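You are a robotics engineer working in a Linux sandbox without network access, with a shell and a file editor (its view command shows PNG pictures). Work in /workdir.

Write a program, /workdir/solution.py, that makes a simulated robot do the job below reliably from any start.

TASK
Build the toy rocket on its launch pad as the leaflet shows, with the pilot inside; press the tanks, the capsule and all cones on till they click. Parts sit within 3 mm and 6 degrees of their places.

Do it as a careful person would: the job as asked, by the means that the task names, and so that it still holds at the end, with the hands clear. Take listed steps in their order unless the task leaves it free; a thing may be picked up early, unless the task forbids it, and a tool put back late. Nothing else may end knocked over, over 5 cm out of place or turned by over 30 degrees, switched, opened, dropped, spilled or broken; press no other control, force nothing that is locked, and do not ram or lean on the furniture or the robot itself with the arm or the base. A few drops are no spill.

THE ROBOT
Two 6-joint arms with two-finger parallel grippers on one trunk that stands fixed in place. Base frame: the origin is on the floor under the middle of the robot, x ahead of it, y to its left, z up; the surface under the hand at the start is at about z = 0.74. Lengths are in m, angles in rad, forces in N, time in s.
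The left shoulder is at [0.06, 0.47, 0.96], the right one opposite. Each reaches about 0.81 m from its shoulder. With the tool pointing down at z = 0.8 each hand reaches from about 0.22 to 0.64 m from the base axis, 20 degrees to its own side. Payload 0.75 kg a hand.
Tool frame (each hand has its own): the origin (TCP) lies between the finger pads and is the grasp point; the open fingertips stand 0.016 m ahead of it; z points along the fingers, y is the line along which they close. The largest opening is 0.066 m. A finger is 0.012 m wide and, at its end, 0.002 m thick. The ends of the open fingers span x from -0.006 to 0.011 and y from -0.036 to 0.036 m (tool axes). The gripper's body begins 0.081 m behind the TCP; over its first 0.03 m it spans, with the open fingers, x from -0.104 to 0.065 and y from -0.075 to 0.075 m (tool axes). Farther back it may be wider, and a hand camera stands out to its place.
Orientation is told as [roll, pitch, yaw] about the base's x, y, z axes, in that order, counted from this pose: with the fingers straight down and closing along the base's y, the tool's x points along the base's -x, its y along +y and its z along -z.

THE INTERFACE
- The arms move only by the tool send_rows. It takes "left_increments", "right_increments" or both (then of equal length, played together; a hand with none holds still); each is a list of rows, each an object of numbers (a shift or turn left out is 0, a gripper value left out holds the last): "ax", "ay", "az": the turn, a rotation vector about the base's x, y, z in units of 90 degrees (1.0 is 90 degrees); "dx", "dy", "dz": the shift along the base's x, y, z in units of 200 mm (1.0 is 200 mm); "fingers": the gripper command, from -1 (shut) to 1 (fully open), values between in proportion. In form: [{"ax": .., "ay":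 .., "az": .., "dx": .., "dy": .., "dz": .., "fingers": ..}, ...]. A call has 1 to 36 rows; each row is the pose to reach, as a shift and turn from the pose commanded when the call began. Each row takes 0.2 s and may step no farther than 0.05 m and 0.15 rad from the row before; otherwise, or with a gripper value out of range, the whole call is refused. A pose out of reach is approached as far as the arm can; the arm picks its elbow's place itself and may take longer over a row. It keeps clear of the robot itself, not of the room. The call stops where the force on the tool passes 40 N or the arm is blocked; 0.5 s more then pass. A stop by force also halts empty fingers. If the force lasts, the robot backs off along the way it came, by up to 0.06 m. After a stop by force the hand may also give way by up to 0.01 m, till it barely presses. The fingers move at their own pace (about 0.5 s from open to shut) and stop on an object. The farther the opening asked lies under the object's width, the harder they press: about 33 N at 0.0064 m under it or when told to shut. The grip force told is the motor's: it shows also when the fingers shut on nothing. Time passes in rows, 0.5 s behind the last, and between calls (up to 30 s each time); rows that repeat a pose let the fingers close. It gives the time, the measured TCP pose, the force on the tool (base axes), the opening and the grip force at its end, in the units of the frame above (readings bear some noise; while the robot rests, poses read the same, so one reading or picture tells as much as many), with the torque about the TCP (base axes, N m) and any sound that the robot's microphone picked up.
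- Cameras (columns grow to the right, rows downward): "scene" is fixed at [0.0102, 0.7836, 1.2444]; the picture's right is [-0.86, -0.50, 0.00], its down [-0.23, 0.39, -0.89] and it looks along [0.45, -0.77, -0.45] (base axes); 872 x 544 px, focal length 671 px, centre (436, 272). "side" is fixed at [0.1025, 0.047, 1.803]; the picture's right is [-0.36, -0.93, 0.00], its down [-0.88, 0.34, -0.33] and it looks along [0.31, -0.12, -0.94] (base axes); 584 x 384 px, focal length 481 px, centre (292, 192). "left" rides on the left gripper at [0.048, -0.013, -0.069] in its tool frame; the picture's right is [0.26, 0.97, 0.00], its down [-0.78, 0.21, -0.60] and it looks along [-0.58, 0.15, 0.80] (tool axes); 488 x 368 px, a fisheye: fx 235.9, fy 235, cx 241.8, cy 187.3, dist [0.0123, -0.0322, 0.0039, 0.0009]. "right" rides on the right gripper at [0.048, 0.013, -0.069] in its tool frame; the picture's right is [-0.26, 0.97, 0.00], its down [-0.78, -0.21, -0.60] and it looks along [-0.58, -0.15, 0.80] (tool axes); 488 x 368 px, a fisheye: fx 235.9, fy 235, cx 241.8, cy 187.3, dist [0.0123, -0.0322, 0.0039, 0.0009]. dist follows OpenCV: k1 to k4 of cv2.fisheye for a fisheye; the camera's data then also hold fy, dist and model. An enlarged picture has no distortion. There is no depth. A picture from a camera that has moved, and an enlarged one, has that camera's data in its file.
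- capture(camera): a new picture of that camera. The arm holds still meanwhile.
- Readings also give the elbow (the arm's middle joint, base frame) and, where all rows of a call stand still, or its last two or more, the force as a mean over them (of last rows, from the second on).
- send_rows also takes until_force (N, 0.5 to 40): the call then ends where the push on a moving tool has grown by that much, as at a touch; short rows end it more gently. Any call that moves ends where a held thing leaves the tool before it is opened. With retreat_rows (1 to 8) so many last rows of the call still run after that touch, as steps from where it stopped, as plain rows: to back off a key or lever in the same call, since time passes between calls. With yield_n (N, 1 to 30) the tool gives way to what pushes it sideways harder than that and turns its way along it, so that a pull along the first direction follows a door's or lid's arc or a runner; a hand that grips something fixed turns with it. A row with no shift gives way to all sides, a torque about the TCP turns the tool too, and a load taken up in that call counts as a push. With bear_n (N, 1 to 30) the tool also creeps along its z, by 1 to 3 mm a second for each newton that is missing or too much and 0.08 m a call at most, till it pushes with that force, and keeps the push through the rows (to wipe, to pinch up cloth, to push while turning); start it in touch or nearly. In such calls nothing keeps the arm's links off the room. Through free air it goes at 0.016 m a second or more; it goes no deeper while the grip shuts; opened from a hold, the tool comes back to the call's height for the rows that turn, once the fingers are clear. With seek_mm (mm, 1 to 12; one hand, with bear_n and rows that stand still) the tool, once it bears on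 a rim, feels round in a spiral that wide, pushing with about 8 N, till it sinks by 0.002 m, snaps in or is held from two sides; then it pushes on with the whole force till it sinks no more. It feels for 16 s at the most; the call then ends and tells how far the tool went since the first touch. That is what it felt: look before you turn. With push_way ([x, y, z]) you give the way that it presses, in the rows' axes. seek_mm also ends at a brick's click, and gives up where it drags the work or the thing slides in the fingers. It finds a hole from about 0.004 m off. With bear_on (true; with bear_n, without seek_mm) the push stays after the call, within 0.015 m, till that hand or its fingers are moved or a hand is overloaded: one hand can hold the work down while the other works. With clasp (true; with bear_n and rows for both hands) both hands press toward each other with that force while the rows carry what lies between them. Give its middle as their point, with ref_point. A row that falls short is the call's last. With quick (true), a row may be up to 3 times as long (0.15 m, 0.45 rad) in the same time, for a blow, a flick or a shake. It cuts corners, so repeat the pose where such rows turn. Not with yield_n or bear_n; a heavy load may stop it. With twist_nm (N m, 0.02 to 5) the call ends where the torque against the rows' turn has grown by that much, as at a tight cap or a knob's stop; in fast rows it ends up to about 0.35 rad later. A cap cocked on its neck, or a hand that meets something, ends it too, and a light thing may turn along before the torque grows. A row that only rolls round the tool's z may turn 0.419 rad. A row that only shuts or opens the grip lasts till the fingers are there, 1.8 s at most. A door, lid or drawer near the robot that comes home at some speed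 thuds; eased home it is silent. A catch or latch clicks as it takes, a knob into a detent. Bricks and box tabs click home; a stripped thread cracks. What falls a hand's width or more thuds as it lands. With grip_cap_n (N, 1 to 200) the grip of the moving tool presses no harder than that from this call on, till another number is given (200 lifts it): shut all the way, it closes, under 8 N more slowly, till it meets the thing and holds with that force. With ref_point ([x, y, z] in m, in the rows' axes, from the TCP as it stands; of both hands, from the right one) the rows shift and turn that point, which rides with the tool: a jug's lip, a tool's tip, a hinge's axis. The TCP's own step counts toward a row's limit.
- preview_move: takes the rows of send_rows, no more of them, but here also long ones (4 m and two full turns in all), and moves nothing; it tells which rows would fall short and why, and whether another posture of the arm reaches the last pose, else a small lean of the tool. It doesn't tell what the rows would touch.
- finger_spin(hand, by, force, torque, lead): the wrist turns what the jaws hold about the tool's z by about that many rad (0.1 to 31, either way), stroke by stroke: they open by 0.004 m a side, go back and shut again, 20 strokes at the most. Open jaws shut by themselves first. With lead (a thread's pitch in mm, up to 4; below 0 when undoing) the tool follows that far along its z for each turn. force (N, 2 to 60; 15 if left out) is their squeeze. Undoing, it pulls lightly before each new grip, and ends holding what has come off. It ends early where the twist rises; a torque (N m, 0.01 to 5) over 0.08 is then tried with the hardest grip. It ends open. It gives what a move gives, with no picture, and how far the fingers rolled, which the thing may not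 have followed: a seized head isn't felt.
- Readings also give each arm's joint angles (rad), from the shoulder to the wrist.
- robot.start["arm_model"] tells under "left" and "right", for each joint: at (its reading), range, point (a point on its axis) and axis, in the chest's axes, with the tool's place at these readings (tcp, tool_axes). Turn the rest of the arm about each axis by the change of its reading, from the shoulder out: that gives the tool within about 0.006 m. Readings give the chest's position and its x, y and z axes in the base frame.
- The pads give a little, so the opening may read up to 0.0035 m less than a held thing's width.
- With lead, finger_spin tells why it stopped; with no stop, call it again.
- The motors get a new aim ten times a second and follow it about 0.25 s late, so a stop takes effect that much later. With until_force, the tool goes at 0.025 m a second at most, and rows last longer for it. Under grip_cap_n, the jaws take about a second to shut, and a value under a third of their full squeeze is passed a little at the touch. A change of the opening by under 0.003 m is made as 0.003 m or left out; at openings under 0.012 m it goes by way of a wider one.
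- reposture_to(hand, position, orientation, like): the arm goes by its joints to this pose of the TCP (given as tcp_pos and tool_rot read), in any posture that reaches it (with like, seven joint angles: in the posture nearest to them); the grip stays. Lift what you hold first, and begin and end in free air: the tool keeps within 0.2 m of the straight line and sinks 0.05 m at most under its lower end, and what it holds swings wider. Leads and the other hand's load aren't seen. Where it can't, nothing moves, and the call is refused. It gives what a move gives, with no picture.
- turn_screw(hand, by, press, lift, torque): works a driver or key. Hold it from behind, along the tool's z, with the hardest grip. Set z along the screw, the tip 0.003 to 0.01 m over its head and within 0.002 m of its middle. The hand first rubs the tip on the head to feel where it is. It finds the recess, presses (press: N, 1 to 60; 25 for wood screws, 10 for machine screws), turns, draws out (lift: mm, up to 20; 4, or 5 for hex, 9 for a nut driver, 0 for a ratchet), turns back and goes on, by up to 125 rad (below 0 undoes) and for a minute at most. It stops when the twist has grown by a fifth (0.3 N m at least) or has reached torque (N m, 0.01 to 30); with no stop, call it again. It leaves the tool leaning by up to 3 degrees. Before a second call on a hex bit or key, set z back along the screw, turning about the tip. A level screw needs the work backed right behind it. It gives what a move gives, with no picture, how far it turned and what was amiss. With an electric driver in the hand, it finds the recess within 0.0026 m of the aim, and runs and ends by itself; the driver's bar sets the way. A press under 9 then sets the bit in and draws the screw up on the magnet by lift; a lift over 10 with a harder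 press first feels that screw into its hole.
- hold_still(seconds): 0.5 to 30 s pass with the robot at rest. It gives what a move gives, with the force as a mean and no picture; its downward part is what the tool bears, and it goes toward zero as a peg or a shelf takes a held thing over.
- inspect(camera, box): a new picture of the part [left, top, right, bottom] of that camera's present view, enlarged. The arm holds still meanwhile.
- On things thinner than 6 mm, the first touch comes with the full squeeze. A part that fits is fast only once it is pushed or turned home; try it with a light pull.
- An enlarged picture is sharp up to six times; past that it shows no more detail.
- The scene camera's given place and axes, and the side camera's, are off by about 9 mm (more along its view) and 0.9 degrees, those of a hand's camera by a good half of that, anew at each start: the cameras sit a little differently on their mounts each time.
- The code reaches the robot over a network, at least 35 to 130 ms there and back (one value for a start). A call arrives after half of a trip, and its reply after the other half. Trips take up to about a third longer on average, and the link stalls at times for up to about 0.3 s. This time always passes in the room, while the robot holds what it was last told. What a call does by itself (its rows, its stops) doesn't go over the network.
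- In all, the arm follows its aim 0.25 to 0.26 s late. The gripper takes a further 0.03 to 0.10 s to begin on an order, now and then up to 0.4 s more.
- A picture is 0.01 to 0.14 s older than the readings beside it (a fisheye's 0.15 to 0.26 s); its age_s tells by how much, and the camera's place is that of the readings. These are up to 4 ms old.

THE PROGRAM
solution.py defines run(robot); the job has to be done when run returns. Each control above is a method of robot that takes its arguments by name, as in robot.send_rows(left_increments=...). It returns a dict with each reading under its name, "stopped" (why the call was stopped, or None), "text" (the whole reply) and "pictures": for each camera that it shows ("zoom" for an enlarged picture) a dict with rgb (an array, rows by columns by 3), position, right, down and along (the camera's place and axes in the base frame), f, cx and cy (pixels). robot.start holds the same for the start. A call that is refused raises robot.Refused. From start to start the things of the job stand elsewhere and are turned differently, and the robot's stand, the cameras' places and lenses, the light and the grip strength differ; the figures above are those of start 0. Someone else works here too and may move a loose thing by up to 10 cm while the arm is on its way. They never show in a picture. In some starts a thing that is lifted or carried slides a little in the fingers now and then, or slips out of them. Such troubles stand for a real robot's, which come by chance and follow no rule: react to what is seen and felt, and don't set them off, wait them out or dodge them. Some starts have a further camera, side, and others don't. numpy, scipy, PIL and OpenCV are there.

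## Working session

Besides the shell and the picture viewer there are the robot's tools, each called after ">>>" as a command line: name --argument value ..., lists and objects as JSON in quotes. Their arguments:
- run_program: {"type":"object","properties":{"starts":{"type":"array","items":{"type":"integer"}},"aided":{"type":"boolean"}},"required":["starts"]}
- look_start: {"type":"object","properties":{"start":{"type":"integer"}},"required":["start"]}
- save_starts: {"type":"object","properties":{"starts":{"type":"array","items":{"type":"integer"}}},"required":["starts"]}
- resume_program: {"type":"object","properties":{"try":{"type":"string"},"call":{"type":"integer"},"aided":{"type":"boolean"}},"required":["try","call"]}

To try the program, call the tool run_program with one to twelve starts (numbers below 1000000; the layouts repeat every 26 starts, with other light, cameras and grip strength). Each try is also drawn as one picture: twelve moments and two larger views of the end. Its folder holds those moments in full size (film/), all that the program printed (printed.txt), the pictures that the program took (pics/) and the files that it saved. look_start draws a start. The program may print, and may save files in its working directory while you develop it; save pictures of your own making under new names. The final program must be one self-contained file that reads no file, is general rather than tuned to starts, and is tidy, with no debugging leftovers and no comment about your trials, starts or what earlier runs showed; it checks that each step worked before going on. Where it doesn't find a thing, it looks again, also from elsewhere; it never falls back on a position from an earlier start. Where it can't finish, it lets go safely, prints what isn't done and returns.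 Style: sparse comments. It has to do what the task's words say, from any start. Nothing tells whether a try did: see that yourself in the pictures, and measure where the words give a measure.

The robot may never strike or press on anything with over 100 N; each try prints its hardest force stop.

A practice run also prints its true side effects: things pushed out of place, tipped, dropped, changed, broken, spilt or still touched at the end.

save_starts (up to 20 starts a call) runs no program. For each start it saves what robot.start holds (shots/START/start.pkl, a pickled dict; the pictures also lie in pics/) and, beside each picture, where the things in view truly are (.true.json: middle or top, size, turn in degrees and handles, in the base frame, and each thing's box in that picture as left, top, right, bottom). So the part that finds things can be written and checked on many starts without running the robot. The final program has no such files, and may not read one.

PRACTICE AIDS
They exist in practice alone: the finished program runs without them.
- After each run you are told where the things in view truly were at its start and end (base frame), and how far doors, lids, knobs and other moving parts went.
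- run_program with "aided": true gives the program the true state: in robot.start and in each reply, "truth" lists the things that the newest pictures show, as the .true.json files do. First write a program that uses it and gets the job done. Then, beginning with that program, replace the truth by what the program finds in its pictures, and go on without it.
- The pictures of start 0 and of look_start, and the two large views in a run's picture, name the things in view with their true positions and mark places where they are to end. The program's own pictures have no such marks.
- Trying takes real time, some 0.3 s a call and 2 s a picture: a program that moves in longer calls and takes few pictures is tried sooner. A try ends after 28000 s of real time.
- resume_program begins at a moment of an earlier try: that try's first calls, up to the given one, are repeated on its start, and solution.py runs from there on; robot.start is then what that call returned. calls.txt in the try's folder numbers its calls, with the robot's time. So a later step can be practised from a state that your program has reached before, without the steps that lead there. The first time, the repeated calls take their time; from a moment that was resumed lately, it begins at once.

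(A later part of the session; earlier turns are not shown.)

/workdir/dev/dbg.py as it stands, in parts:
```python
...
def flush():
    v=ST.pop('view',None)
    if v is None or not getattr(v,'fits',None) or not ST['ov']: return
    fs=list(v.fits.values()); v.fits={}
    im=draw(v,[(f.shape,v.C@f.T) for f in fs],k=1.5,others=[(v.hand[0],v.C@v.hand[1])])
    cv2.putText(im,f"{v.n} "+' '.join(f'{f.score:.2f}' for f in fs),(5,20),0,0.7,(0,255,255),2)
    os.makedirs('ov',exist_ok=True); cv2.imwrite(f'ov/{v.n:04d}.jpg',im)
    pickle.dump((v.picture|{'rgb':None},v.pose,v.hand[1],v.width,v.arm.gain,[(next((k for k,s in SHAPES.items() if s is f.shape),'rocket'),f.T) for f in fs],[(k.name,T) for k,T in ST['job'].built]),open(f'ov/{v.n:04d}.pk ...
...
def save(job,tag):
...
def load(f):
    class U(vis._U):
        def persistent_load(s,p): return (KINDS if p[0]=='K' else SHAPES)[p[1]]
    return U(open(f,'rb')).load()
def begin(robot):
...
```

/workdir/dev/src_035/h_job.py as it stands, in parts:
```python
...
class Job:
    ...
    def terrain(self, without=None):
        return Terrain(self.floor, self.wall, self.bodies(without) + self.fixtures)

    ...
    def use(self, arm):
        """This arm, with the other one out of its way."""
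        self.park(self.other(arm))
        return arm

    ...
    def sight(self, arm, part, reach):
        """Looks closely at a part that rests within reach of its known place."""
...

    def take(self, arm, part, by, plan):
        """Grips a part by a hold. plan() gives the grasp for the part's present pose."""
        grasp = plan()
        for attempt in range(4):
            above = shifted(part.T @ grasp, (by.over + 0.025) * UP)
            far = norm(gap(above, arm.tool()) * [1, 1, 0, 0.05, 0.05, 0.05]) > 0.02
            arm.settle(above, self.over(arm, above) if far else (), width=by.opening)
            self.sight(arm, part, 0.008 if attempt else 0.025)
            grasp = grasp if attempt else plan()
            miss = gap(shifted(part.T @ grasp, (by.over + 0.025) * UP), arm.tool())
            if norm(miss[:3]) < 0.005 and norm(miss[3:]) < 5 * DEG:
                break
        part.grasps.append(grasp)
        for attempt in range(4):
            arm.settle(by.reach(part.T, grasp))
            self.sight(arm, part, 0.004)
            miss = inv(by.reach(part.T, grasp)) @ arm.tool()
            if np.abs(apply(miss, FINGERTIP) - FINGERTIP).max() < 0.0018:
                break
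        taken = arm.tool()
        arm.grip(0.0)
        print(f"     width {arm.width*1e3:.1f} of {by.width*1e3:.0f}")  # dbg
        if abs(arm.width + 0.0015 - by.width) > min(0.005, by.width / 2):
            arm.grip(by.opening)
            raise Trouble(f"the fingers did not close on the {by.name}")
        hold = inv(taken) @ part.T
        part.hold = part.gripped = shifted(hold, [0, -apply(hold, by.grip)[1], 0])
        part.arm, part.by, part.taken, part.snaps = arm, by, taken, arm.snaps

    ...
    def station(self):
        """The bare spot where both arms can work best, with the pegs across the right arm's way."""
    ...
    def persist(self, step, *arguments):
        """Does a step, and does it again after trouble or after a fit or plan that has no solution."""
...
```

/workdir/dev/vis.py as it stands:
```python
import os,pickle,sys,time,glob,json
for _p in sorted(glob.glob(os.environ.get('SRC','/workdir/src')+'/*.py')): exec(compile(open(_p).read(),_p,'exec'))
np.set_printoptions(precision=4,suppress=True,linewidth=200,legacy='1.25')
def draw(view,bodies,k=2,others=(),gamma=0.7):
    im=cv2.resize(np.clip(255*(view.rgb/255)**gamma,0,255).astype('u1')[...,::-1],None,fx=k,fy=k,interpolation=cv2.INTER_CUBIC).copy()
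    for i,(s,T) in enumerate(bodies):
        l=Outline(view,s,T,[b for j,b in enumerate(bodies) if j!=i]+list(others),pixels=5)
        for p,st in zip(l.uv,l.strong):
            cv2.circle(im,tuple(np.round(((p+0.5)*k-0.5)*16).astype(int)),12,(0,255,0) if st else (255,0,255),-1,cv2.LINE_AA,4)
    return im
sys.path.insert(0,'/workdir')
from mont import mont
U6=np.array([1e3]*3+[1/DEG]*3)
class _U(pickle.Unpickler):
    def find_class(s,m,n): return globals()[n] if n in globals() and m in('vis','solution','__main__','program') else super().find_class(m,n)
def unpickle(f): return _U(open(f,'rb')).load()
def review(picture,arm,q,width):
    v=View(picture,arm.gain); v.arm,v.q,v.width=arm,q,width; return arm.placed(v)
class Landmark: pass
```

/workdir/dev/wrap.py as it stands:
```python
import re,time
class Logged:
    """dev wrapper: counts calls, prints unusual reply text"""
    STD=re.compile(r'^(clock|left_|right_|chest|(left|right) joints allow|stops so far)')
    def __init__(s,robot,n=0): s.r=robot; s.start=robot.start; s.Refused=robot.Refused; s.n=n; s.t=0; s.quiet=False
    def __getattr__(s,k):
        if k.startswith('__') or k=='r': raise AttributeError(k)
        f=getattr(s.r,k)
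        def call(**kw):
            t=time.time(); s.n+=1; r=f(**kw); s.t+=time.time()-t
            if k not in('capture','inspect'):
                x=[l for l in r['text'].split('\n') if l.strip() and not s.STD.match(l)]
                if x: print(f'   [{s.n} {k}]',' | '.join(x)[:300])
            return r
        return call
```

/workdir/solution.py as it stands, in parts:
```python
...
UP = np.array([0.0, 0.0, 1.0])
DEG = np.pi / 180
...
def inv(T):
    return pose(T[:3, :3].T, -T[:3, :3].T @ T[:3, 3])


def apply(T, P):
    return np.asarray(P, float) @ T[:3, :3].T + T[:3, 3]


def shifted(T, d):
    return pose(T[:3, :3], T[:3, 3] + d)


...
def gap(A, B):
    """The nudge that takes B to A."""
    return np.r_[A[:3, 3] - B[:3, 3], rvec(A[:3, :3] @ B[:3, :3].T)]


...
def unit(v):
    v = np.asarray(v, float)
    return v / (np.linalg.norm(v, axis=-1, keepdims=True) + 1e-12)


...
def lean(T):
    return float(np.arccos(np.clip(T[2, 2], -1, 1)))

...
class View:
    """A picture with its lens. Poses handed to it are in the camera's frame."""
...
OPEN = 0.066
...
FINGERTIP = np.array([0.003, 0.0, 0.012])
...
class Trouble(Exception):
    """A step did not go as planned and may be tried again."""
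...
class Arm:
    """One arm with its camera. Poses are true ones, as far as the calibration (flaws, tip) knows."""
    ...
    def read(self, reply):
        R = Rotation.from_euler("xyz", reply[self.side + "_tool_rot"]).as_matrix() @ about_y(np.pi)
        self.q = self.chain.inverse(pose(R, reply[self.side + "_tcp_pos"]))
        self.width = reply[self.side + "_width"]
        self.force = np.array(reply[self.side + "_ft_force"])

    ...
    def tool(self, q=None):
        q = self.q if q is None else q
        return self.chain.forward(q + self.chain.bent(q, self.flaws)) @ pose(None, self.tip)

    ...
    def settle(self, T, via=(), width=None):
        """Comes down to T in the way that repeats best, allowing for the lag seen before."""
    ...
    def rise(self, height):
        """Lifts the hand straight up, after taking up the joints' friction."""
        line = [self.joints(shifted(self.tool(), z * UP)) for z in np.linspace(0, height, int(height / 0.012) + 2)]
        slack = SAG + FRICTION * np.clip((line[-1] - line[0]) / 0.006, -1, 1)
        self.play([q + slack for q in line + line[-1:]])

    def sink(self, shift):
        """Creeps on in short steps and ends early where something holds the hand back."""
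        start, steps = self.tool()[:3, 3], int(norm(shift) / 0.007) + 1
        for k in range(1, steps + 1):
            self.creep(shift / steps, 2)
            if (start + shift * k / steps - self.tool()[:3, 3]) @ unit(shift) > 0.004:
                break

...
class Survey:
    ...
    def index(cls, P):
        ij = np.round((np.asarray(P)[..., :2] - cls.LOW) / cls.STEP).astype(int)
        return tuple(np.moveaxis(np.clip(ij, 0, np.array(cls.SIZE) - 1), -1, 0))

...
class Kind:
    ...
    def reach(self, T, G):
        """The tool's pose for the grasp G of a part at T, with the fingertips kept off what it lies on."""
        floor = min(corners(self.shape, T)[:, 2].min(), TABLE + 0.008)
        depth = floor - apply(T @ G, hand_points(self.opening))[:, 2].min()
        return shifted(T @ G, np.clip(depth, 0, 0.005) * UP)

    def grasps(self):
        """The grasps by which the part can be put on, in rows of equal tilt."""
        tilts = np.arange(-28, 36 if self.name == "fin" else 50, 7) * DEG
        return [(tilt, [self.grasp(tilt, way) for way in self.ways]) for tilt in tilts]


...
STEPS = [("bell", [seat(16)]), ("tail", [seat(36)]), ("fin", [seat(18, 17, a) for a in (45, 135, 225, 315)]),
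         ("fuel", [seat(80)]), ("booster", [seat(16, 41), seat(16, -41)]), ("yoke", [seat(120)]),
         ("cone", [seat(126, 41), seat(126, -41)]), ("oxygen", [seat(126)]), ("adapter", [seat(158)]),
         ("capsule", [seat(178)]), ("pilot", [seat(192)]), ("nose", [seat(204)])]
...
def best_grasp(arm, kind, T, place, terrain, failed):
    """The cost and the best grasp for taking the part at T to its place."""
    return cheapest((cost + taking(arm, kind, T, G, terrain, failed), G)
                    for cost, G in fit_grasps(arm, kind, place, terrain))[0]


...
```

```bash
cd /workdir; cat runs/035_start110/calls.txt | sed -n 405,470p | tr '\n' ';'; echo; ls runs/035_start110/pics | sed -n 300,350p | tr '\n' ' '; cat last.sh; cat mont.py; ls v | tail -20; python - <<'E'
import json,glob
for s in range(40):
    seen={}
    for f in glob.glob(f'/workdir/shots/{s}/pics/*true.json'):
        for t in json.load(open(f))['things']:
            if t.get('tilt',0)>3: seen[(t['name'],tuple(t['centre']))]=t['tilt']
    print(s,[(k[0],v) for k,v in seen.items()])
E
```

```text
405 700.8 s inspect;406 703.1 s send_rows;407 703.2 s inspect;408 704.3 s send_rows;409 705.9 s send_rows;410 712.4 s send_rows;411 712.5 s inspect;412 716.0 s send_rows;413 716.1 s inspect;414 719.8 s send_rows;415 719.8 s inspect;416 721.6 s send_rows;417 722.8 s send_rows;418 722.9 s inspect;419 724.6 s send_rows;420 724.7 s inspect;421 726.5 s send_rows;422 727.7 s send_rows;423 728.9 s send_rows;424 729.7 s send_rows;425 731.5 s send_rows;426 733.3 s send_rows;427 735.9 s send_rows;428 736.0 s inspect;429 740.6 s send_rows;430 747.6 s send_rows;431 747.7 s inspect;432 755.9 s send_rows;433 757.1 s send_rows;434 757.2 s inspect;435 759.3 s send_rows;436 759.4 s inspect;437 761.0 s send_rows;438 764.8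 s send_rows;439 764.9 s capture;440 767.5 s send_rows;441 767.6 s capture;442 771.7 s send_rows;443 771.8 s capture;444 777.6 s send_rows;445 778.0 s capture;446 804.9 s send_rows;447 805.0 s inspect;448 807.3 s send_rows;449 807.4 s inspect;450 809.1 s send_rows;451 810.7 s send_rows;452 818.5 s send_rows;453 819.9 s send_rows;454 820.0 s inspect;455 823.4 s send_rows;456 823.5 s inspect;457 827.4 s send_rows;458 827.5 s inspect;459 830.1 s send_rows;460 830.2 s inspect;461 832.0 s send_rows;462 833.2 s send_rows;463 833.2 s inspect;464 835.1 s send_rows;465 835.2 s inspect;466 837.1 s send_rows;467 838.3 s send_rows;468 839.5 s send_rows;469 840.3 s send_rows;470 841.7 s send_rows;
426_zoom.png 428_zoom.json 428_zoom.png 430_zoom.json 430_zoom.png 433_zoom.json 433_zoom.png 435_zoom.json 435_zoom.png 445_zoom.json 445_zoom.png 447_zoom.json 447_zoom.png 449_zoom.json 449_zoom.png 453_zoom.json 453_zoom.png 455_zoom.json 455_zoom.png 457_zoom.json 457_zoom.png 460_zoom.json 460_zoom.png 462_zoom.json 462_zoom.png 471_zoom.json 471_zoom.png 474_zoom.json 474_zoom.png 477_zoom.json 477_zoom.png 479_zoom.json 479_zoom.png 482_left.json 482_left.png 484_left.json 484_left.png 487_left.json 487_left.png 489_left.json 489_left.png 491_zoom.json 491_zoom.png 493_zoom.json 493_zoom.png 499_zoom.json 499_zoom.png 501_zoom.json 501_zoom.png 503_zoom.json 503_zoom.png d=$(ls -d /workdir/runs/* | sort -V | tail -1); echo $d; date; cut -c1-${2:-220} $d/printed.txt | tail -${1:-60}
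import sys, cv2, numpy as np
def mont(files,cols,out,scale=1.0):
    ims=[cv2.imread(f) if isinstance(f,str) else f for f in files]
    ims=[cv2.resize(i,None,fx=scale,fy=scale,interpolation=cv2.INTER_AREA if scale<1 else cv2.INTER_CUBIC) for i in ims]
    h=max(i.shape[0] for i in ims); w=max(i.shape[1] for i in ims)
    rows=(len(ims)+cols-1)//cols
    M=np.zeros((rows*h,cols*w,3),np.uint8)
    for k,i in enumerate(ims):
        r,c=divmod(k,cols); M[r*h:r*h+i.shape[0],c*w:c*w+i.shape[1]]=i
    cv2.imwrite(out,M)
if __name__=='__main__':
    mont(sys.argv[4:],int(sys.argv[2]),sys.argv[1],float(sys.argv[3]))
a.jpg
a.png
b.png
c.png
end035.png
0 [('engine bell', 11), ('booster cone', 17)]
1 []
2 [('engine bell', 12), ('booster cone', 18), ('booster cone', 24)]
3 [('engine bell', 15)]
4 [('booster cone', 19)]
5 [('engine bell', 15), ('booster cone', 21), ('oxygen tank', 11)]
6 [('oxygen tank', 10)]
7 [('engine bell', 11)]
8 [('booster cone', 14)]
9 [('engine bell', 12), ('oxygen tank', 12)]
10 [('booster cone', 15), ('booster cone', 19)]
11 [('oxygen tank', 11)]
12 [('booster cone', 26)]
13 [('engine bell', 10), ('booster cone', 17)]
14 [('engine bell', 12), ('booster cone', 18)]
15 []
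16 [('engine bell', 14), ('booster cone', 16)]
17 [('engine bell', 11), ('booster cone', 15), ('booster cone', 26)]
18 []
19 [('booster cone', 15), ('oxygen tank', 13)]
20 [('booster cone', 18)]
21 [('engine bell', 14)]
22 [('engine bell', 12), ('oxygen tank', 12)]
23 []
24 [('booster cone', 18)]
25 [('booster cone', 17), ('oxygen tank', 9)]
26 [('engine bell', 11), ('booster cone', 17)]
27 []
28 [('engine bell', 12), ('booster cone', 18), ('booster cone', 24)]
29 [('engine bell', 15)]
30 [('booster cone', 19)]
31 [('engine bell', 15), ('booster cone', 21), ('oxygen tank', 11)]
32 [('oxygen tank', 10)]
33 [('engine bell', 11)]
34 [('booster cone', 14)]
35 [('engine bell', 12), ('oxygen tank', 12)]
36 [('booster cone', 15), ('booster cone', 19)]
37 [('oxygen tank', 11)]
38 [('booster cone', 26)]
39 [('engine bell', 10), ('booster cone', 17)]
```

```bash
cd /workdir; sed -n 468,506p runs/035_start110/calls.txt | tr '\n' ';'; P=runs/035_start110/pics; python mont.py v/a.png 3 0.8 $P/474_zoom.png $P/477_zoom.png $P/479_zoom.png $P/491_zoom.png $P/493_zoom.png $P/499_zoom.png; sed -n 381,608p solution.py
```

```text
468 839.5 s send_rows;469 840.3 s send_rows;470 841.7 s send_rows;471 843.6 s send_rows;472 846.8 s send_rows;473 846.9 s inspect;474 854.1 s send_rows;475 854.2 s inspect;476 856.8 s send_rows;477 856.8 s inspect;478 858.5 s send_rows;479 860.1 s send_rows;480 865.9 s send_rows;481 866.0 s inspect;482 869.8 s send_rows;483 869.9 s inspect;484 872.7 s send_rows;485 872.8 s inspect;486 875.4 s send_rows;487 875.5 s inspect;488 878.1 s send_rows;489 878.2 s inspect;490 880.1 s send_rows;491 881.3 s send_rows;492 881.4 s inspect;493 888.2 s send_rows;494 888.3 s inspect;495 891.9 s send_rows;496 891.9 s inspect;497 893.8 s send_rows;498 895.0 s send_rows;499 896.2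 s send_rows;500 897.0 s send_rows;501 898.8 s send_rows;502 900.6 s send_rows;503 902.8 s send_rows;504 902.9 s inspect;505 910.1 s send_rows;506 910.2 s inspect;# ---------------------------------------------------------------- pictures and model fitting

def ramp(x, lo, hi):
    return np.clip((x - lo) / (hi - lo), 0, 1)


def colour_maps(rgb):
    """For each colour of the kit, how well each pixel agrees with it (0 to 1)."""
    top, low = rgb.max(2), rgb.min(2)
    sat = (top - low) / (top + 10)
    hue = cv2.cvtColor(rgb, cv2.COLOR_RGB2HSV)[..., 0]

    def tint(middle, half, soft, least):
        return ramp(np.abs(wrap(hue - middle, 360)), half + soft, half) * ramp(sat, least - 0.15, least)

    pale = ramp(sat, 0.42, 0.25)
    black = np.maximum(ramp(top, 45, 25), ramp(top, 130, 60) * pale)
    red = np.maximum(tint(0, 10, 7, 0.5), tint(2, 9, 4, 0.24) * ramp(top, 80, 120))
    return np.stack([np.ones_like(top), tint(50, 9, 6, 0.35), tint(18, 8, 6, 0.62), red,
                     tint(225, 20, 15, 0.42), tint(125, 40, 15, 0.42), pale * ramp(top, 35, 70),
                     pale * ramp(top, 235, 200), black, tint(30, 8, 7, 0.35) * ramp(sat, 0.85, 0.7), black], 2)


class View:
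    """A picture with its lens. Poses handed to it are in the camera's frame."""

    def __init__(self, picture, gain=1.0):
        self.picture = picture
        self.rgb = cv2.GaussianBlur(picture["rgb"].astype(np.float32), (0, 0), 0.7) * np.float32(gain)
        self.size = np.array(self.rgb.shape[1::-1])
        self.f = np.array([picture["f"], picture.get("fy", picture["f"])])
        self.centre = np.array([picture["cx"], picture["cy"]]) - 0.5
        self.dist = picture.get("dist")
        self.colours = (255 * colour_maps(self.rgb)).astype(np.uint8)
        self.told = pose(ortho(np.array([picture[k] for k in ("right", "down", "along")]).T), picture["position"])

    def bend(self, t):
        return t * np.polyval(np.r_[self.dist[::-1], 1], t * t)

    def project(self, P):
        if self.dist is None:
            return P[:, :2] / np.maximum(P[:, 2:], 1e-4) * self.f + self.centre
        r = np.hypot(P[:, 0], P[:, 1]) + 1e-12
        return P[:, :2] * (self.bend(np.minimum(np.arctan2(r, P[:, 2]), 1.6)) / r)[:, None] * self.f + self.centre

    def rays(self, uv):
        xy = (np.asarray(uv, float) - self.centre) / self.f
        if self.dist is None:
            return unit(np.c_[xy, np.ones(len(xy))])
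        r = np.linalg.norm(xy, axis=1) + 1e-12
        table = np.linspace(0, 1.6, 400)
        t = np.interp(r, self.bend(table), table)
        return np.c_[xy * (np.sin(t) / r)[:, None], np.cos(t)]

    def inside(self, uv, margin=0):
        good = ((uv >= margin) & (uv <= self.size - 1 - margin)).all(-1)
        if self.dist is not None:
            good &= np.linalg.norm(uv - self.centre, axis=-1) < 1.02 * self.f[0] - margin
        return good

    def sample(self, uv):
        uv = uv.astype(np.float32)
        return cv2.remap(self.rgb, uv[..., 0], uv[..., 1], cv2.INTER_LINEAR, borderMode=cv2.BORDER_REPLICATE)

    def agrees(self, uv, colour, beside):
        """How well these pixels show a colour; the unknown background is taken to differ from a hue beside it."""
        u, v = np.moveaxis(np.clip(np.round(uv), 0, self.size - 1).astype(int), -1, 0)
        behind = (colour == NOTHING) & (beside <= GREEN)
        return self.colours[v, u, colour] / 255 - 0.7 * behind * self.colours[v, u, beside] / 255

    def tint(self, colour):
        return self.colours[..., colour] / np.float32(255)


def cast(bodies, rays):
    """Distance and colour of the first of the (shape, pose) bodies on each ray."""
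    depth, colour = np.full(len(rays), np.inf), np.zeros(len(rays), int)
    for shape, T in bodies:
        t, c = shape.cast(-T[:3, 3] @ T[:3, :3], rays @ T[:3, :3])
        nearer = t < depth
        depth[nearer], colour[nearer] = t[nearer], c[nearer]
    return depth, colour


class Outline:
    """The edge points of a body that a view should show, with the colours on their two sides."""

    def __init__(self, view, shape, T, others=(), pixels=7.0):
        self.view = view
        middle = apply(T, shape.middle)
        near = view.project(np.array([middle, middle + norm(middle) * 0.01 * unit(np.cross(middle, [0, 1, 0.1]))]))
        self.scale = max(norm(near[1] - near[0]), 0.5) / (norm(middle) * 0.01)
        P, D = shape.edges(-T[:3, 3] @ T[:3, :3], max(pixels / self.scale, shape.radius / 70))
        X = apply(T, P)
        uv = view.project(X)
        tangent = view.project(X + 1e-5 * D @ T[:3, :3].T) - uv
        i = np.flatnonzero(view.inside(uv, 4) & (X[:, 2] > 0.005)
                           & (np.linalg.norm(tangent, axis=1) > 0.25e-5 * self.scale))
        normal = unit(tangent[i])[:, ::-1] * [1, -1]
        rays = view.rays(np.vstack([uv[i] + s * normal for s in (-0.3, 0.3, -2.5, 2.5)]))
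        depth, colour = (a.reshape(4, -1) for a in cast([(shape, T), *others], rays))
        behind = depth[:2] - np.linalg.norm(X[i], axis=1)
        slack = 0.25 * MM + 1.2 / self.scale
        seen = behind.max(0) > -slack
        seen &= ~((colour[2:] == FINGER).any(0) & (colour[2:] == BLACK).any(0))
        self.points, self.uv, self.normal, self.sides = P[i[seen]], uv[i[seen]], normal[seen], colour[2:, seen]
        self.strong = self.sides[0] != self.sides[1]
        self.weight = np.where(self.strong, 1.0, 0.4)
        alike = (self.normal @ self.normal.T) ** 2 @ self.weight / max(self.weight.sum(), 1)
        self.weight *= np.clip(0.5 / (alike + 1e-6), 1, 4)

    def scan(self, reach):
        """For each point and each whole offset along its normal: edge strength and likeness."""
        view = self.view
        s = np.arange(-reach - 3, reach + 4)
        uv = self.uv[:, None] + s[None, :, None] * self.normal[:, None]
        across = 1.5 * (self.normal[:, ::-1] * [1, -1])[:, None]
        rgb = (view.sample(uv - across) + view.sample(uv) + view.sample(uv + across)) / 3
        slope = np.linalg.norm(rgb[:, 2:] - rgb[:, :-2], axis=2)
        contrast = (slope / (rgb[:, 1:-1].mean(2) + 40))[:, 2:-2]
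        a, b = self.sides[..., None]
        fits = view.agrees(uv[:, :-6], a, b) * view.agrees(uv[:, 6:], b, a)
        likeness = contrast ** 2 / (contrast ** 2 + 0.12 ** 2) * (0.1 + 0.9 * fits) * view.inside(uv[:, 3:-3], 1)
        return slope[:, 1:-1], likeness

    def candidates(self, reach):
        """The sub-pixel offsets of the edges near each point, with their likeness."""
        slope, likeness = self.scan(reach)
        a, b, c = slope[:, :-2], slope[:, 1:-1], slope[:, 2:]
        peak = (b > a) & (b >= c)
        offset = np.arange(-reach, reach + 1) + np.where(peak, 0.5 * (a - c) / np.minimum(a - 2 * b + c, -1e-6), 0)
        return offset, likeness * peak * (b / (b.max(1, keepdims=True) + 1e-6)) ** 0.3

    def offsets(self, T):
        """How far the points have moved along their normals at pose T, and the rates of that."""
        X = apply(T, self.points)
        uv = self.view.project(X)
        rate = np.stack([((self.view.project(X + 1e-6 * e) - uv) * self.normal).sum(1) for e in np.eye(3)], 1) * 1e6
        return ((uv - self.uv) * self.normal).sum(1), np.c_[rate, np.cross(X - T[:3, 3], rate)]


def blend(offset, likeness, moved, sigma):
    """The likely edge offset from each point and how much to trust it."""
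    d = offset - moved[:, None]
    w = likeness * np.exp(-0.5 * (d / sigma) ** 2)
    total = w.sum(1)
    return (w * d).sum(1) / (total + 1e-9), total / (total + 0.15)


def spread(T, shift, tilt, spin):
    """The stiffness of a belief in pose T: its uncertainty in place, across its axis and about it."""
    K = np.zeros((6, 6))
    K[:3, :3] = np.eye(3) / shift ** 2
    K[3:, 3:] = np.eye(3) / tilt ** 2 + np.outer(T[:3, 2], T[:3, 2]) * (spin ** -2 - tilt ** -2)
    return K


class Fit:
    """A body's pose refined against its edges in views (view, frame to camera, other bodies)."""

    def __init__(self, shape, T, views, belief, stiffness, reaches=(16, 8, 4, 3)):
        self.info = stiffness
        for reach in reaches:
            sets = []
            for view, C, others in views:
                line = Outline(view, shape, C @ T, [(s, C @ P) for s, P in others], 7.0 if reach > 4 else 5.0)
                if len(line.points) >= 5:
                    sets.append((line, C, *line.candidates(reach)))
            for sigma in np.geomspace(reach * 0.5, max(0.7, reach * 0.15), 5):
                H, g = stiffness.copy(), stiffness @ gap(belief, T)
                for line, C, offset, likeness in sets:
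                    moved, J = line.offsets(C @ T)
                    J = np.c_[J[:, :3] @ C[:3, :3], J[:, 3:] @ C[:3, :3]]
                    error, trust = blend(offset, likeness, moved, sigma)
                    w = trust * line.weight / (1.5 * sigma) ** 2
                    H += J.T @ (J * w[:, None])
                    g += J.T @ (w * error)
                T = nudged(T, np.linalg.solve(H, g))
                self.info = H
        self.T = T
        self.points = np.vstack([np.zeros((0, 3))] + [s[0].points for s in sets])
        self.weight = np.concatenate([[]] + [s[0].weight for s in sets])
        self.strong = np.concatenate([[]] + [s[0].strong for s in sets]) > 0
        self.trust = np.concatenate([[]] + [blend(offset, likeness, line.offsets(C @ T)[0], 1.0)[1]
                                            for line, C, offset, likeness in sets])
        self.count, self.score = self.weight.sum(), self.share(self.weight > 0)

    def share(self, chosen):
        """How well the chosen edge points are borne out by the pictures."""
        return float(self.weight[chosen] @ self.trust[chosen] / max(self.weight[chosen].sum(), 10))


def best_shifts(view, shape, T, others, reach, count=1):
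    """The turns of the line of sight, within reach (rad), at which a body best fits the picture."""
    line = Outline(view, shape, T, others)
    if line.strong.sum() < 8:
        return []
    middle = apply(T, shape.middle)
    pixels = reach * norm(middle) * line.scale
    size = shape.radius * line.scale
    cell = max(1.0, min(size / 25, 6.0), pixels / 45)
    small = cv2.resize(view.rgb, None, fx=1 / cell, fy=1 / cell, interpolation=cv2.INTER_AREA)
    tints = np.dstack([cv2.resize(view.tint(k), small.shape[1::-1], interpolation=cv2.INTER_AREA)
                       for k in range(view.colours.shape[2])])
    n = int(np.ceil(pixels / cell))
    m = n + 5
    small = np.pad(small, ((m, m), (m, m), (0, 0)), "edge")
    tints = np.pad(tints, ((m, m), (m, m), (0, 0)), constant_values=0.5)
    total = np.zeros((2 * n + 1, 2 * n + 1), np.float32)
    chosen = np.flatnonzero(line.strong)
    for i in chosen[::len(chosen) // 150 + 1]:
        ends = np.round((line.uv[i] + 0.5) / cell - 0.5 + np.outer([-1.6, 1.6], line.normal[i])).astype(int) + m
        a, b = (np.s_[v - n:v + n + 1, u - n:u + n + 1] for u, v in ends)
        contrast = np.linalg.norm(small[a] - small[b], axis=2) / ((small[a] + small[b]).mean(2) / 2 + 40)
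        fits = tints[a][..., line.sides[0, i]] * tints[b][..., line.sides[1, i]]
        total += line.weight[i] * contrast / (contrast + 0.25) * (0.1 + 0.9 * fits)
    y, x = np.mgrid[-n:n + 1, -n:n + 1]
    total = cv2.GaussianBlur(total, (0, 0), 0.8) * (1 - 0.15 * (x * x + y * y) / n ** 2)
    found = []
    for _ in range(count):
        v, u = np.unravel_index(total.argmax(), total.shape)
        uv = view.project(middle[None]) + cell * np.array([u - n, v - n])
        found.append(swing(unit(middle), view.rays(uv)[0]))
        total[np.hypot(x + n - u, y + n - v) < max(3, 0.2 * size / cell)] = 0
    return found
```

View /workdir/v/a.png

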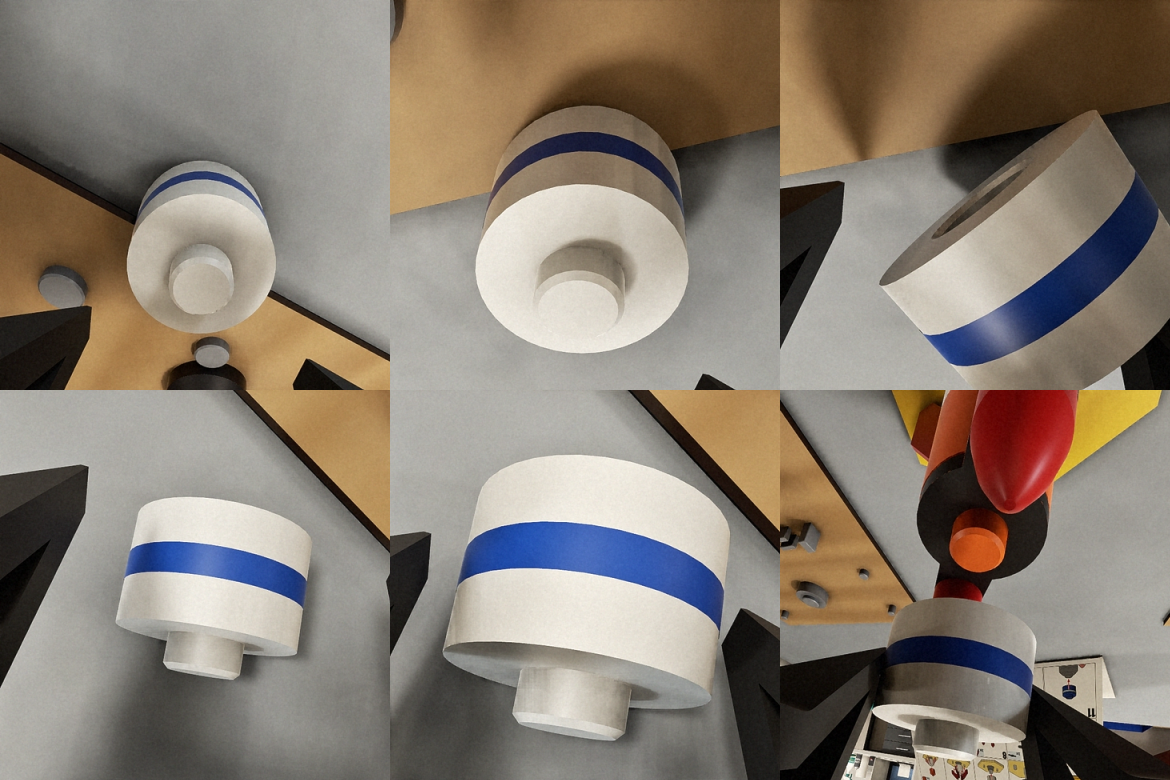

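```bash
cd /workdir/dev; sed -n '/^def locate/,/^class Survey/p' ../solution.py | head -120; cat > t_110.py <<'E'
from dbg import *
P='/workdir/runs/035_start110/pics/'
start=pickle.load(open('/workdir/shots/6/start.pkl','rb'))
class R: pass
r=R(); r.start=start; arm=Arm(r,'left')
def pic(n):
    d=json.load(open(P+f'{n}_zoom.json')); d['rgb']=cv2.imread(P+f'{n}_zoom.png')[...,::-1].copy(); return d
print(open(P+'477_zoom.json').read()); print(sorted(os.listdir(P))[:6])
for n in (474,477,479):
    v=View(pic(n)); print(n,v.told[:3,3],v.told[:3,2])
E
python t_110.py
```

```text
def locate(view, shape, T, reach, stiffness, others=(), tries=2):
    """Like fit, for a body that may lie as much as reach (m) off T."""
    seen = view.C @ T
    hidden = [(s, view.C @ P) for s, P in (view.hand, *others)]
    turns = best_shifts(view, shape, seen, hidden, reach / norm(seen[:3, 3]), tries)
    starts = [view.pose @ pose(R) @ seen for R in turns]
    fits = [fit(view, shape, pose(T[:3, :3], S[:3, 3]), stiffness, others, start=S) for S in starts]
    best = max(fits or [fit(view, shape, T, stiffness, others)], key=lambda f: f.score)
    if tries > 1:
        ray = unit(apply(best.T, shape.middle) - view.pose[:3, 3])
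        best = bettered(view, shape, best.T, best, np.outer([-1, 1], min(reach, 0.005) * ray), stiffness, others)
    return best


def tumbled(sights, shape, T, first=(7,)):
    """The fit of a body that lies on the table about where T has it, turned in any way."""
    spot = np.r_[apply(T, shape.middle)[:2], TABLE + 0.004]
    poses = [shifted(resting(shape, R), spot) for R in Rotation.random(600, 0).as_matrix()]
    for reaches, count in ((first, 50), (first[1:] + (6, 4, 3), 1)):
        fits = [Fit(shape, S, sights, S, spread(S, 0.008, 0.25, 0.25), reaches) for S in poses]
        fits.sort(key=lambda f: 10 * max(abs(corners(shape, f.T)[:, 2].min() - spot[2]), 0.005) - f.score)
        poses = [f.T for f in fits[:count]]
    return fits[0]


def spot_pad(view):
    """Where the largest yellow patch of a whole picture lies, if it has the pad's size."""
    yellow = cv2.morphologyEx((view.tint(YELLOW) > 0.5).astype(np.uint8), cv2.MORPH_OPEN, np.ones((3, 3)))
    _, labels, stats, _ = cv2.connectedComponentsWithStats(yellow)
    for label in 1 + np.argsort(-stats[1:, cv2.CC_STAT_AREA])[:3]:
        v, u = np.nonzero(labels == label)
        (x, y), r = cv2.minEnclosingCircle(on_plane(view, np.c_[u, v], TABLE + 0.016)[:, :2].astype(np.float32))
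        if 0.055 < r < 0.13 and len(u) > 300:
            return upright([x, y, TABLE])
    return None


def turned_pad(view, T):
    """The bare pad near T, however it is turned: one fit for each way that its pegs may lie."""
    pad = SHAPES["pad"]
    guesses = [T @ spun(k * 15 * DEG) for k in range(4)]
    T = max((locate(view, pad, S, 0.025, spread(S, 0.02, 0.04, 0.15), (), 1) for S in guesses), key=lambda f: f.score).T
    return [fit(view, pad, T @ spun(k * 60 * DEG), spread(T, 0.01, 0.04, 0.05)) for k in range(3)]


def find_fingers(arm, views):
    """Finds the open fingertips in the camera's frame. Only they stay dark in all the views."""
    view = View({**views[0].picture, "rgb": np.max([v.picture["rgb"] for v in views], 0)}, arm.gain)
    shape, T = fingers(views[0].width), inv(arm.mount)
    sight, fits = unit(apply(T, FINGERTIP)), []
    for depth in np.arange(-15, 16, 5) * MM:
        S = shifted(T, depth * sight)
        for R in best_shifts(view, shape, S, [], 0.2):
            start = shifted(S, (R - np.eye(3)) @ apply(S, FINGERTIP))
            fits.append(Fit(shape, start, [(view, np.eye(4), [])], T, spread(T, 0.008, 0.007, 0.007), (16, 8, 4, 3)))

    def both(f):
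        return min(f.share((f.points[:, 2] > -0.02) & (side * f.points[:, 1] > 0) & f.strong) for side in (-1, 1))

    best = max(fits, key=both)
    if both(best) < 0.4:
        raise Trouble(f"the {arm.side} camera does not show its fingers")
    arm.seen_tip = apply(best.T, FINGERTIP)
    arm.flaws[6:9] -= arm.tip_offset(arm.flaws)


def covered(view, bodies):
    """The pixels that these (shape, pose) bodies may cover."""
    v, u = np.mgrid[2:view.size[1]:4, 2:view.size[0]:4]
    depth = cast([(shape, view.C @ T) for shape, T in bodies], view.rays(np.c_[u.ravel(), v.ravel()]))[0]
    mask = cv2.dilate(np.isfinite(depth).astype(np.uint8).reshape(u.shape), np.ones((3, 3)))
    return cv2.resize(mask, tuple(view.size), interpolation=cv2.INTER_NEAREST) > 0


class Survey:
{"position": [0.4401, 0.3501, 0.8832], "right": [-0.95, 0.2758, -0.1462], "down": [0.0739, 0.6535, 0.7533], "along": [0.3033, 0.7049, -0.6412], "f": 652.6, "cx": 180.4, "cy": 544.5, "age_s": 0.221}
['000_left.json', '000_left.png', '000_right.json', '000_right.png', '000_scene.json', '000_scene.png']
474 [0.4315 0.479  0.8733] [ 0.3477 -0.7504 -0.5621]
477 [0.4401 0.3501 0.8832] [ 0.3033  0.7049 -0.6412]
479 [0.438  0.3571 0.8311] [ 0.2955  0.7009 -0.6492]
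```

```bash
cd /workdir/dev; cat ed.py; grep -n "# dbg" ../src/h_job.py; cat > /tmp/x.py <<'E'
p='/workdir/src/h_job.py'; s=open(p).read()
a=s.index("        part.grasps.append(grasp)\n"); b=s.index("        taken = arm.tool()\n")
print(s[a:b])
s=s[:a]+"        part.grasps.append(grasp)\n        self.straddle(arm, part, by, grasp)\n"+s[b:]
new='''    def straddle(self, arm, part, by, grasp):
        """Brings the open fingers round a part. Over a wide one they line up first and then sink past its rim."""
        def miss(short):
            return apply(inv(shifted(by.reach(part.T, grasp), short)) @ arm.tool(), FINGERTIP) - FINGERTIP

        closing, wide = (part.T @ grasp)[:3, 1], by.width > OPEN - 0.02
        rest = wide * by.over * unit(UP - closing[2] * closing)
        for _ in range(4):
            arm.settle(shifted(by.reach(part.T, grasp), rest))
            self.sight(arm, part, 0.004)
            print('     over', (miss(rest) * 1e3).round(1))  # dbg
            if np.abs(miss(rest)).max() < 0.0018:
                break
        if wide:
            arm.sink(-rest)
            self.sight(arm, part, 0.004)
            print('     sunk', (miss(0) * 1e3).round(1), round(closing[2], 2))  # dbg
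            if np.abs(miss(0)).max() > 0.006:
                raise Trouble(f"the fingers do not get round the {by.name}")

'''
k="    def take(self, arm, part, by, plan):"
s=s.replace(k,new+k)
open(p,'w').write(s)
E
python /tmp/x.py
cat > main_lean.py <<'E'
import sys; sys.path.insert(0,'/workdir/dev')
from dbg import *
new=Job.straddle
def old(self,arm,part,by,grasp):
    for _ in range(4):
        arm.settle(by.reach(part.T,grasp)); self.sight(arm,part,0.004)
        miss=apply(inv(by.reach(part.T,grasp))@arm.tool(),FINGERTIP)-FINGERTIP
        print('     at',(miss*1e3).round(1),round((part.T@grasp)[2,1],2))
        if np.abs(miss).max()<0.0018: break
class Stop(Exception): pass
def trial(job,part,how,tag,place):
    arm,kind=job.arms[part.side],part.kind
    def wrapped(self,arm,part,by,grasp):
        T=part.T.copy()
        try: how(self,arm,part,by,grasp)
        finally: print(f'RESULT {tag} {kind.name} lean {lean(T)/DEG:.0f} closing {(T@grasp)[2,1]:.2f} moved',(gap(part.T,T)*U6).round(1))
        raise Stop
    Job.straddle=wrapped
    try: job.take(job.use(arm),part,kind,lambda: best_grasp(arm,kind,part.T,place,job.terrain(part),part.grasps*3)[1])
    except Stop: arm.rise(kind.over+0.03)
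def run(robot):
    out=sys.stdout; sys.stdout=open('log.txt','w',buffering=1)
    job,fresh=begin(robot); end='ALL DONE'
    try:
        job.persist(job.explore); save(job,'explored'); S=job.station()
        def do(name,how,tag,n):
            part=next(p for p in job.loose if p.kind.name==name); part.grasps=[]
            for _ in range(n): trial(job,part,how,tag,S@dict(STEPS)[name][0])
        for name in ('yoke','tail','fuel','adapter'): do(name,new,'new',1)
        do('oxygen',new,'new',5); do('oxygen',old,'old',5)
    except Exception: end=traceback.format_exc(); print(end); end=end[-120:]
    flush(); sys.stdout=out; print(end)
E
cp main_lean.py ../solution.py
```

```text
def sub(p,a,b,new):
    s=open(p).read(); i=s.index(a); j=s.index(b,i) if b else len(s); open(p,'w').write(s[:i]+new+s[j:])
def rep(p,a,b):
    s=open(p).read(); assert a in s,a; open(p,'w').write(s.replace(a,b))
J,A,G,F,D,C,B=['/workdir/src/'+n+'.py' for n in('h_job','e_arm','g_plan','f_search','d_vision','c_models','b_shapes')]
134:        print("     misses", (misses * 1e3).round(1))  # dbg
169:            print("     fallen", [(round(s, 2), apply(T, kind.shape.middle).round(3), round(lean(T) / DEG)) for s, T in hits + fallen])  # dbg
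233:        print(f"     sight {part.kind.name} {found.score:.2f} {(gap(found.T, part.T)*U6).round(1)}")  # dbg
267:        print(f"     width {arm.width*1e3:.1f} of {by.width*1e3:.0f}")  # dbg
330:        print(f"     move {min(o[0] for o in options):.1f} {way.round(3)} {turn/DEG:.0f} {min(options, key=lambda o: o[0])[2].width:.3f}")  # dbg
391:        print(f"       {held.score:.2f} {base.score:.2f} {(gap(inv(pad.T @ place) @ part.T, np.eye(4))*U6).round(1)} {arm.force}")  # dbg
424:                print("     wiggle")  # dbg
440:            print(f"     push {force} {arm.force}")  # dbg
448:            print("     enter")  # dbg
451:                print("     down")  # dbg
485:            print(f"     check {(gap(inv(T)@found.T,np.eye(4))*U6).round(1)} {base.score:.2f} {found.score:.2f}")  # dbg
519:        print(f"     present {cost(0.0):.1f} {min(map(cost, turns)):.1f} {min(turns, key=cost)/DEG:.0f}")  # dbg
529:        print(f"     spare {cost:.1f} {by.width} usual {usual:.1f} {part.T[:3].round(3).tolist()}")  # dbg
594:            print(f"     pad found {found.score:.2f} {(gap(found.T, pad.T)*U6).round()}")  # dbg
        part.grasps.append(grasp)
        for attempt in range(4):
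            arm.settle(by.reach(part.T, grasp))
            self.sight(arm, part, 0.004)
            miss = inv(by.reach(part.T, grasp)) @ arm.tool()
            if np.abs(apply(miss, FINGERTIP) - FINGERTIP).max() < 0.0018:
                break
```

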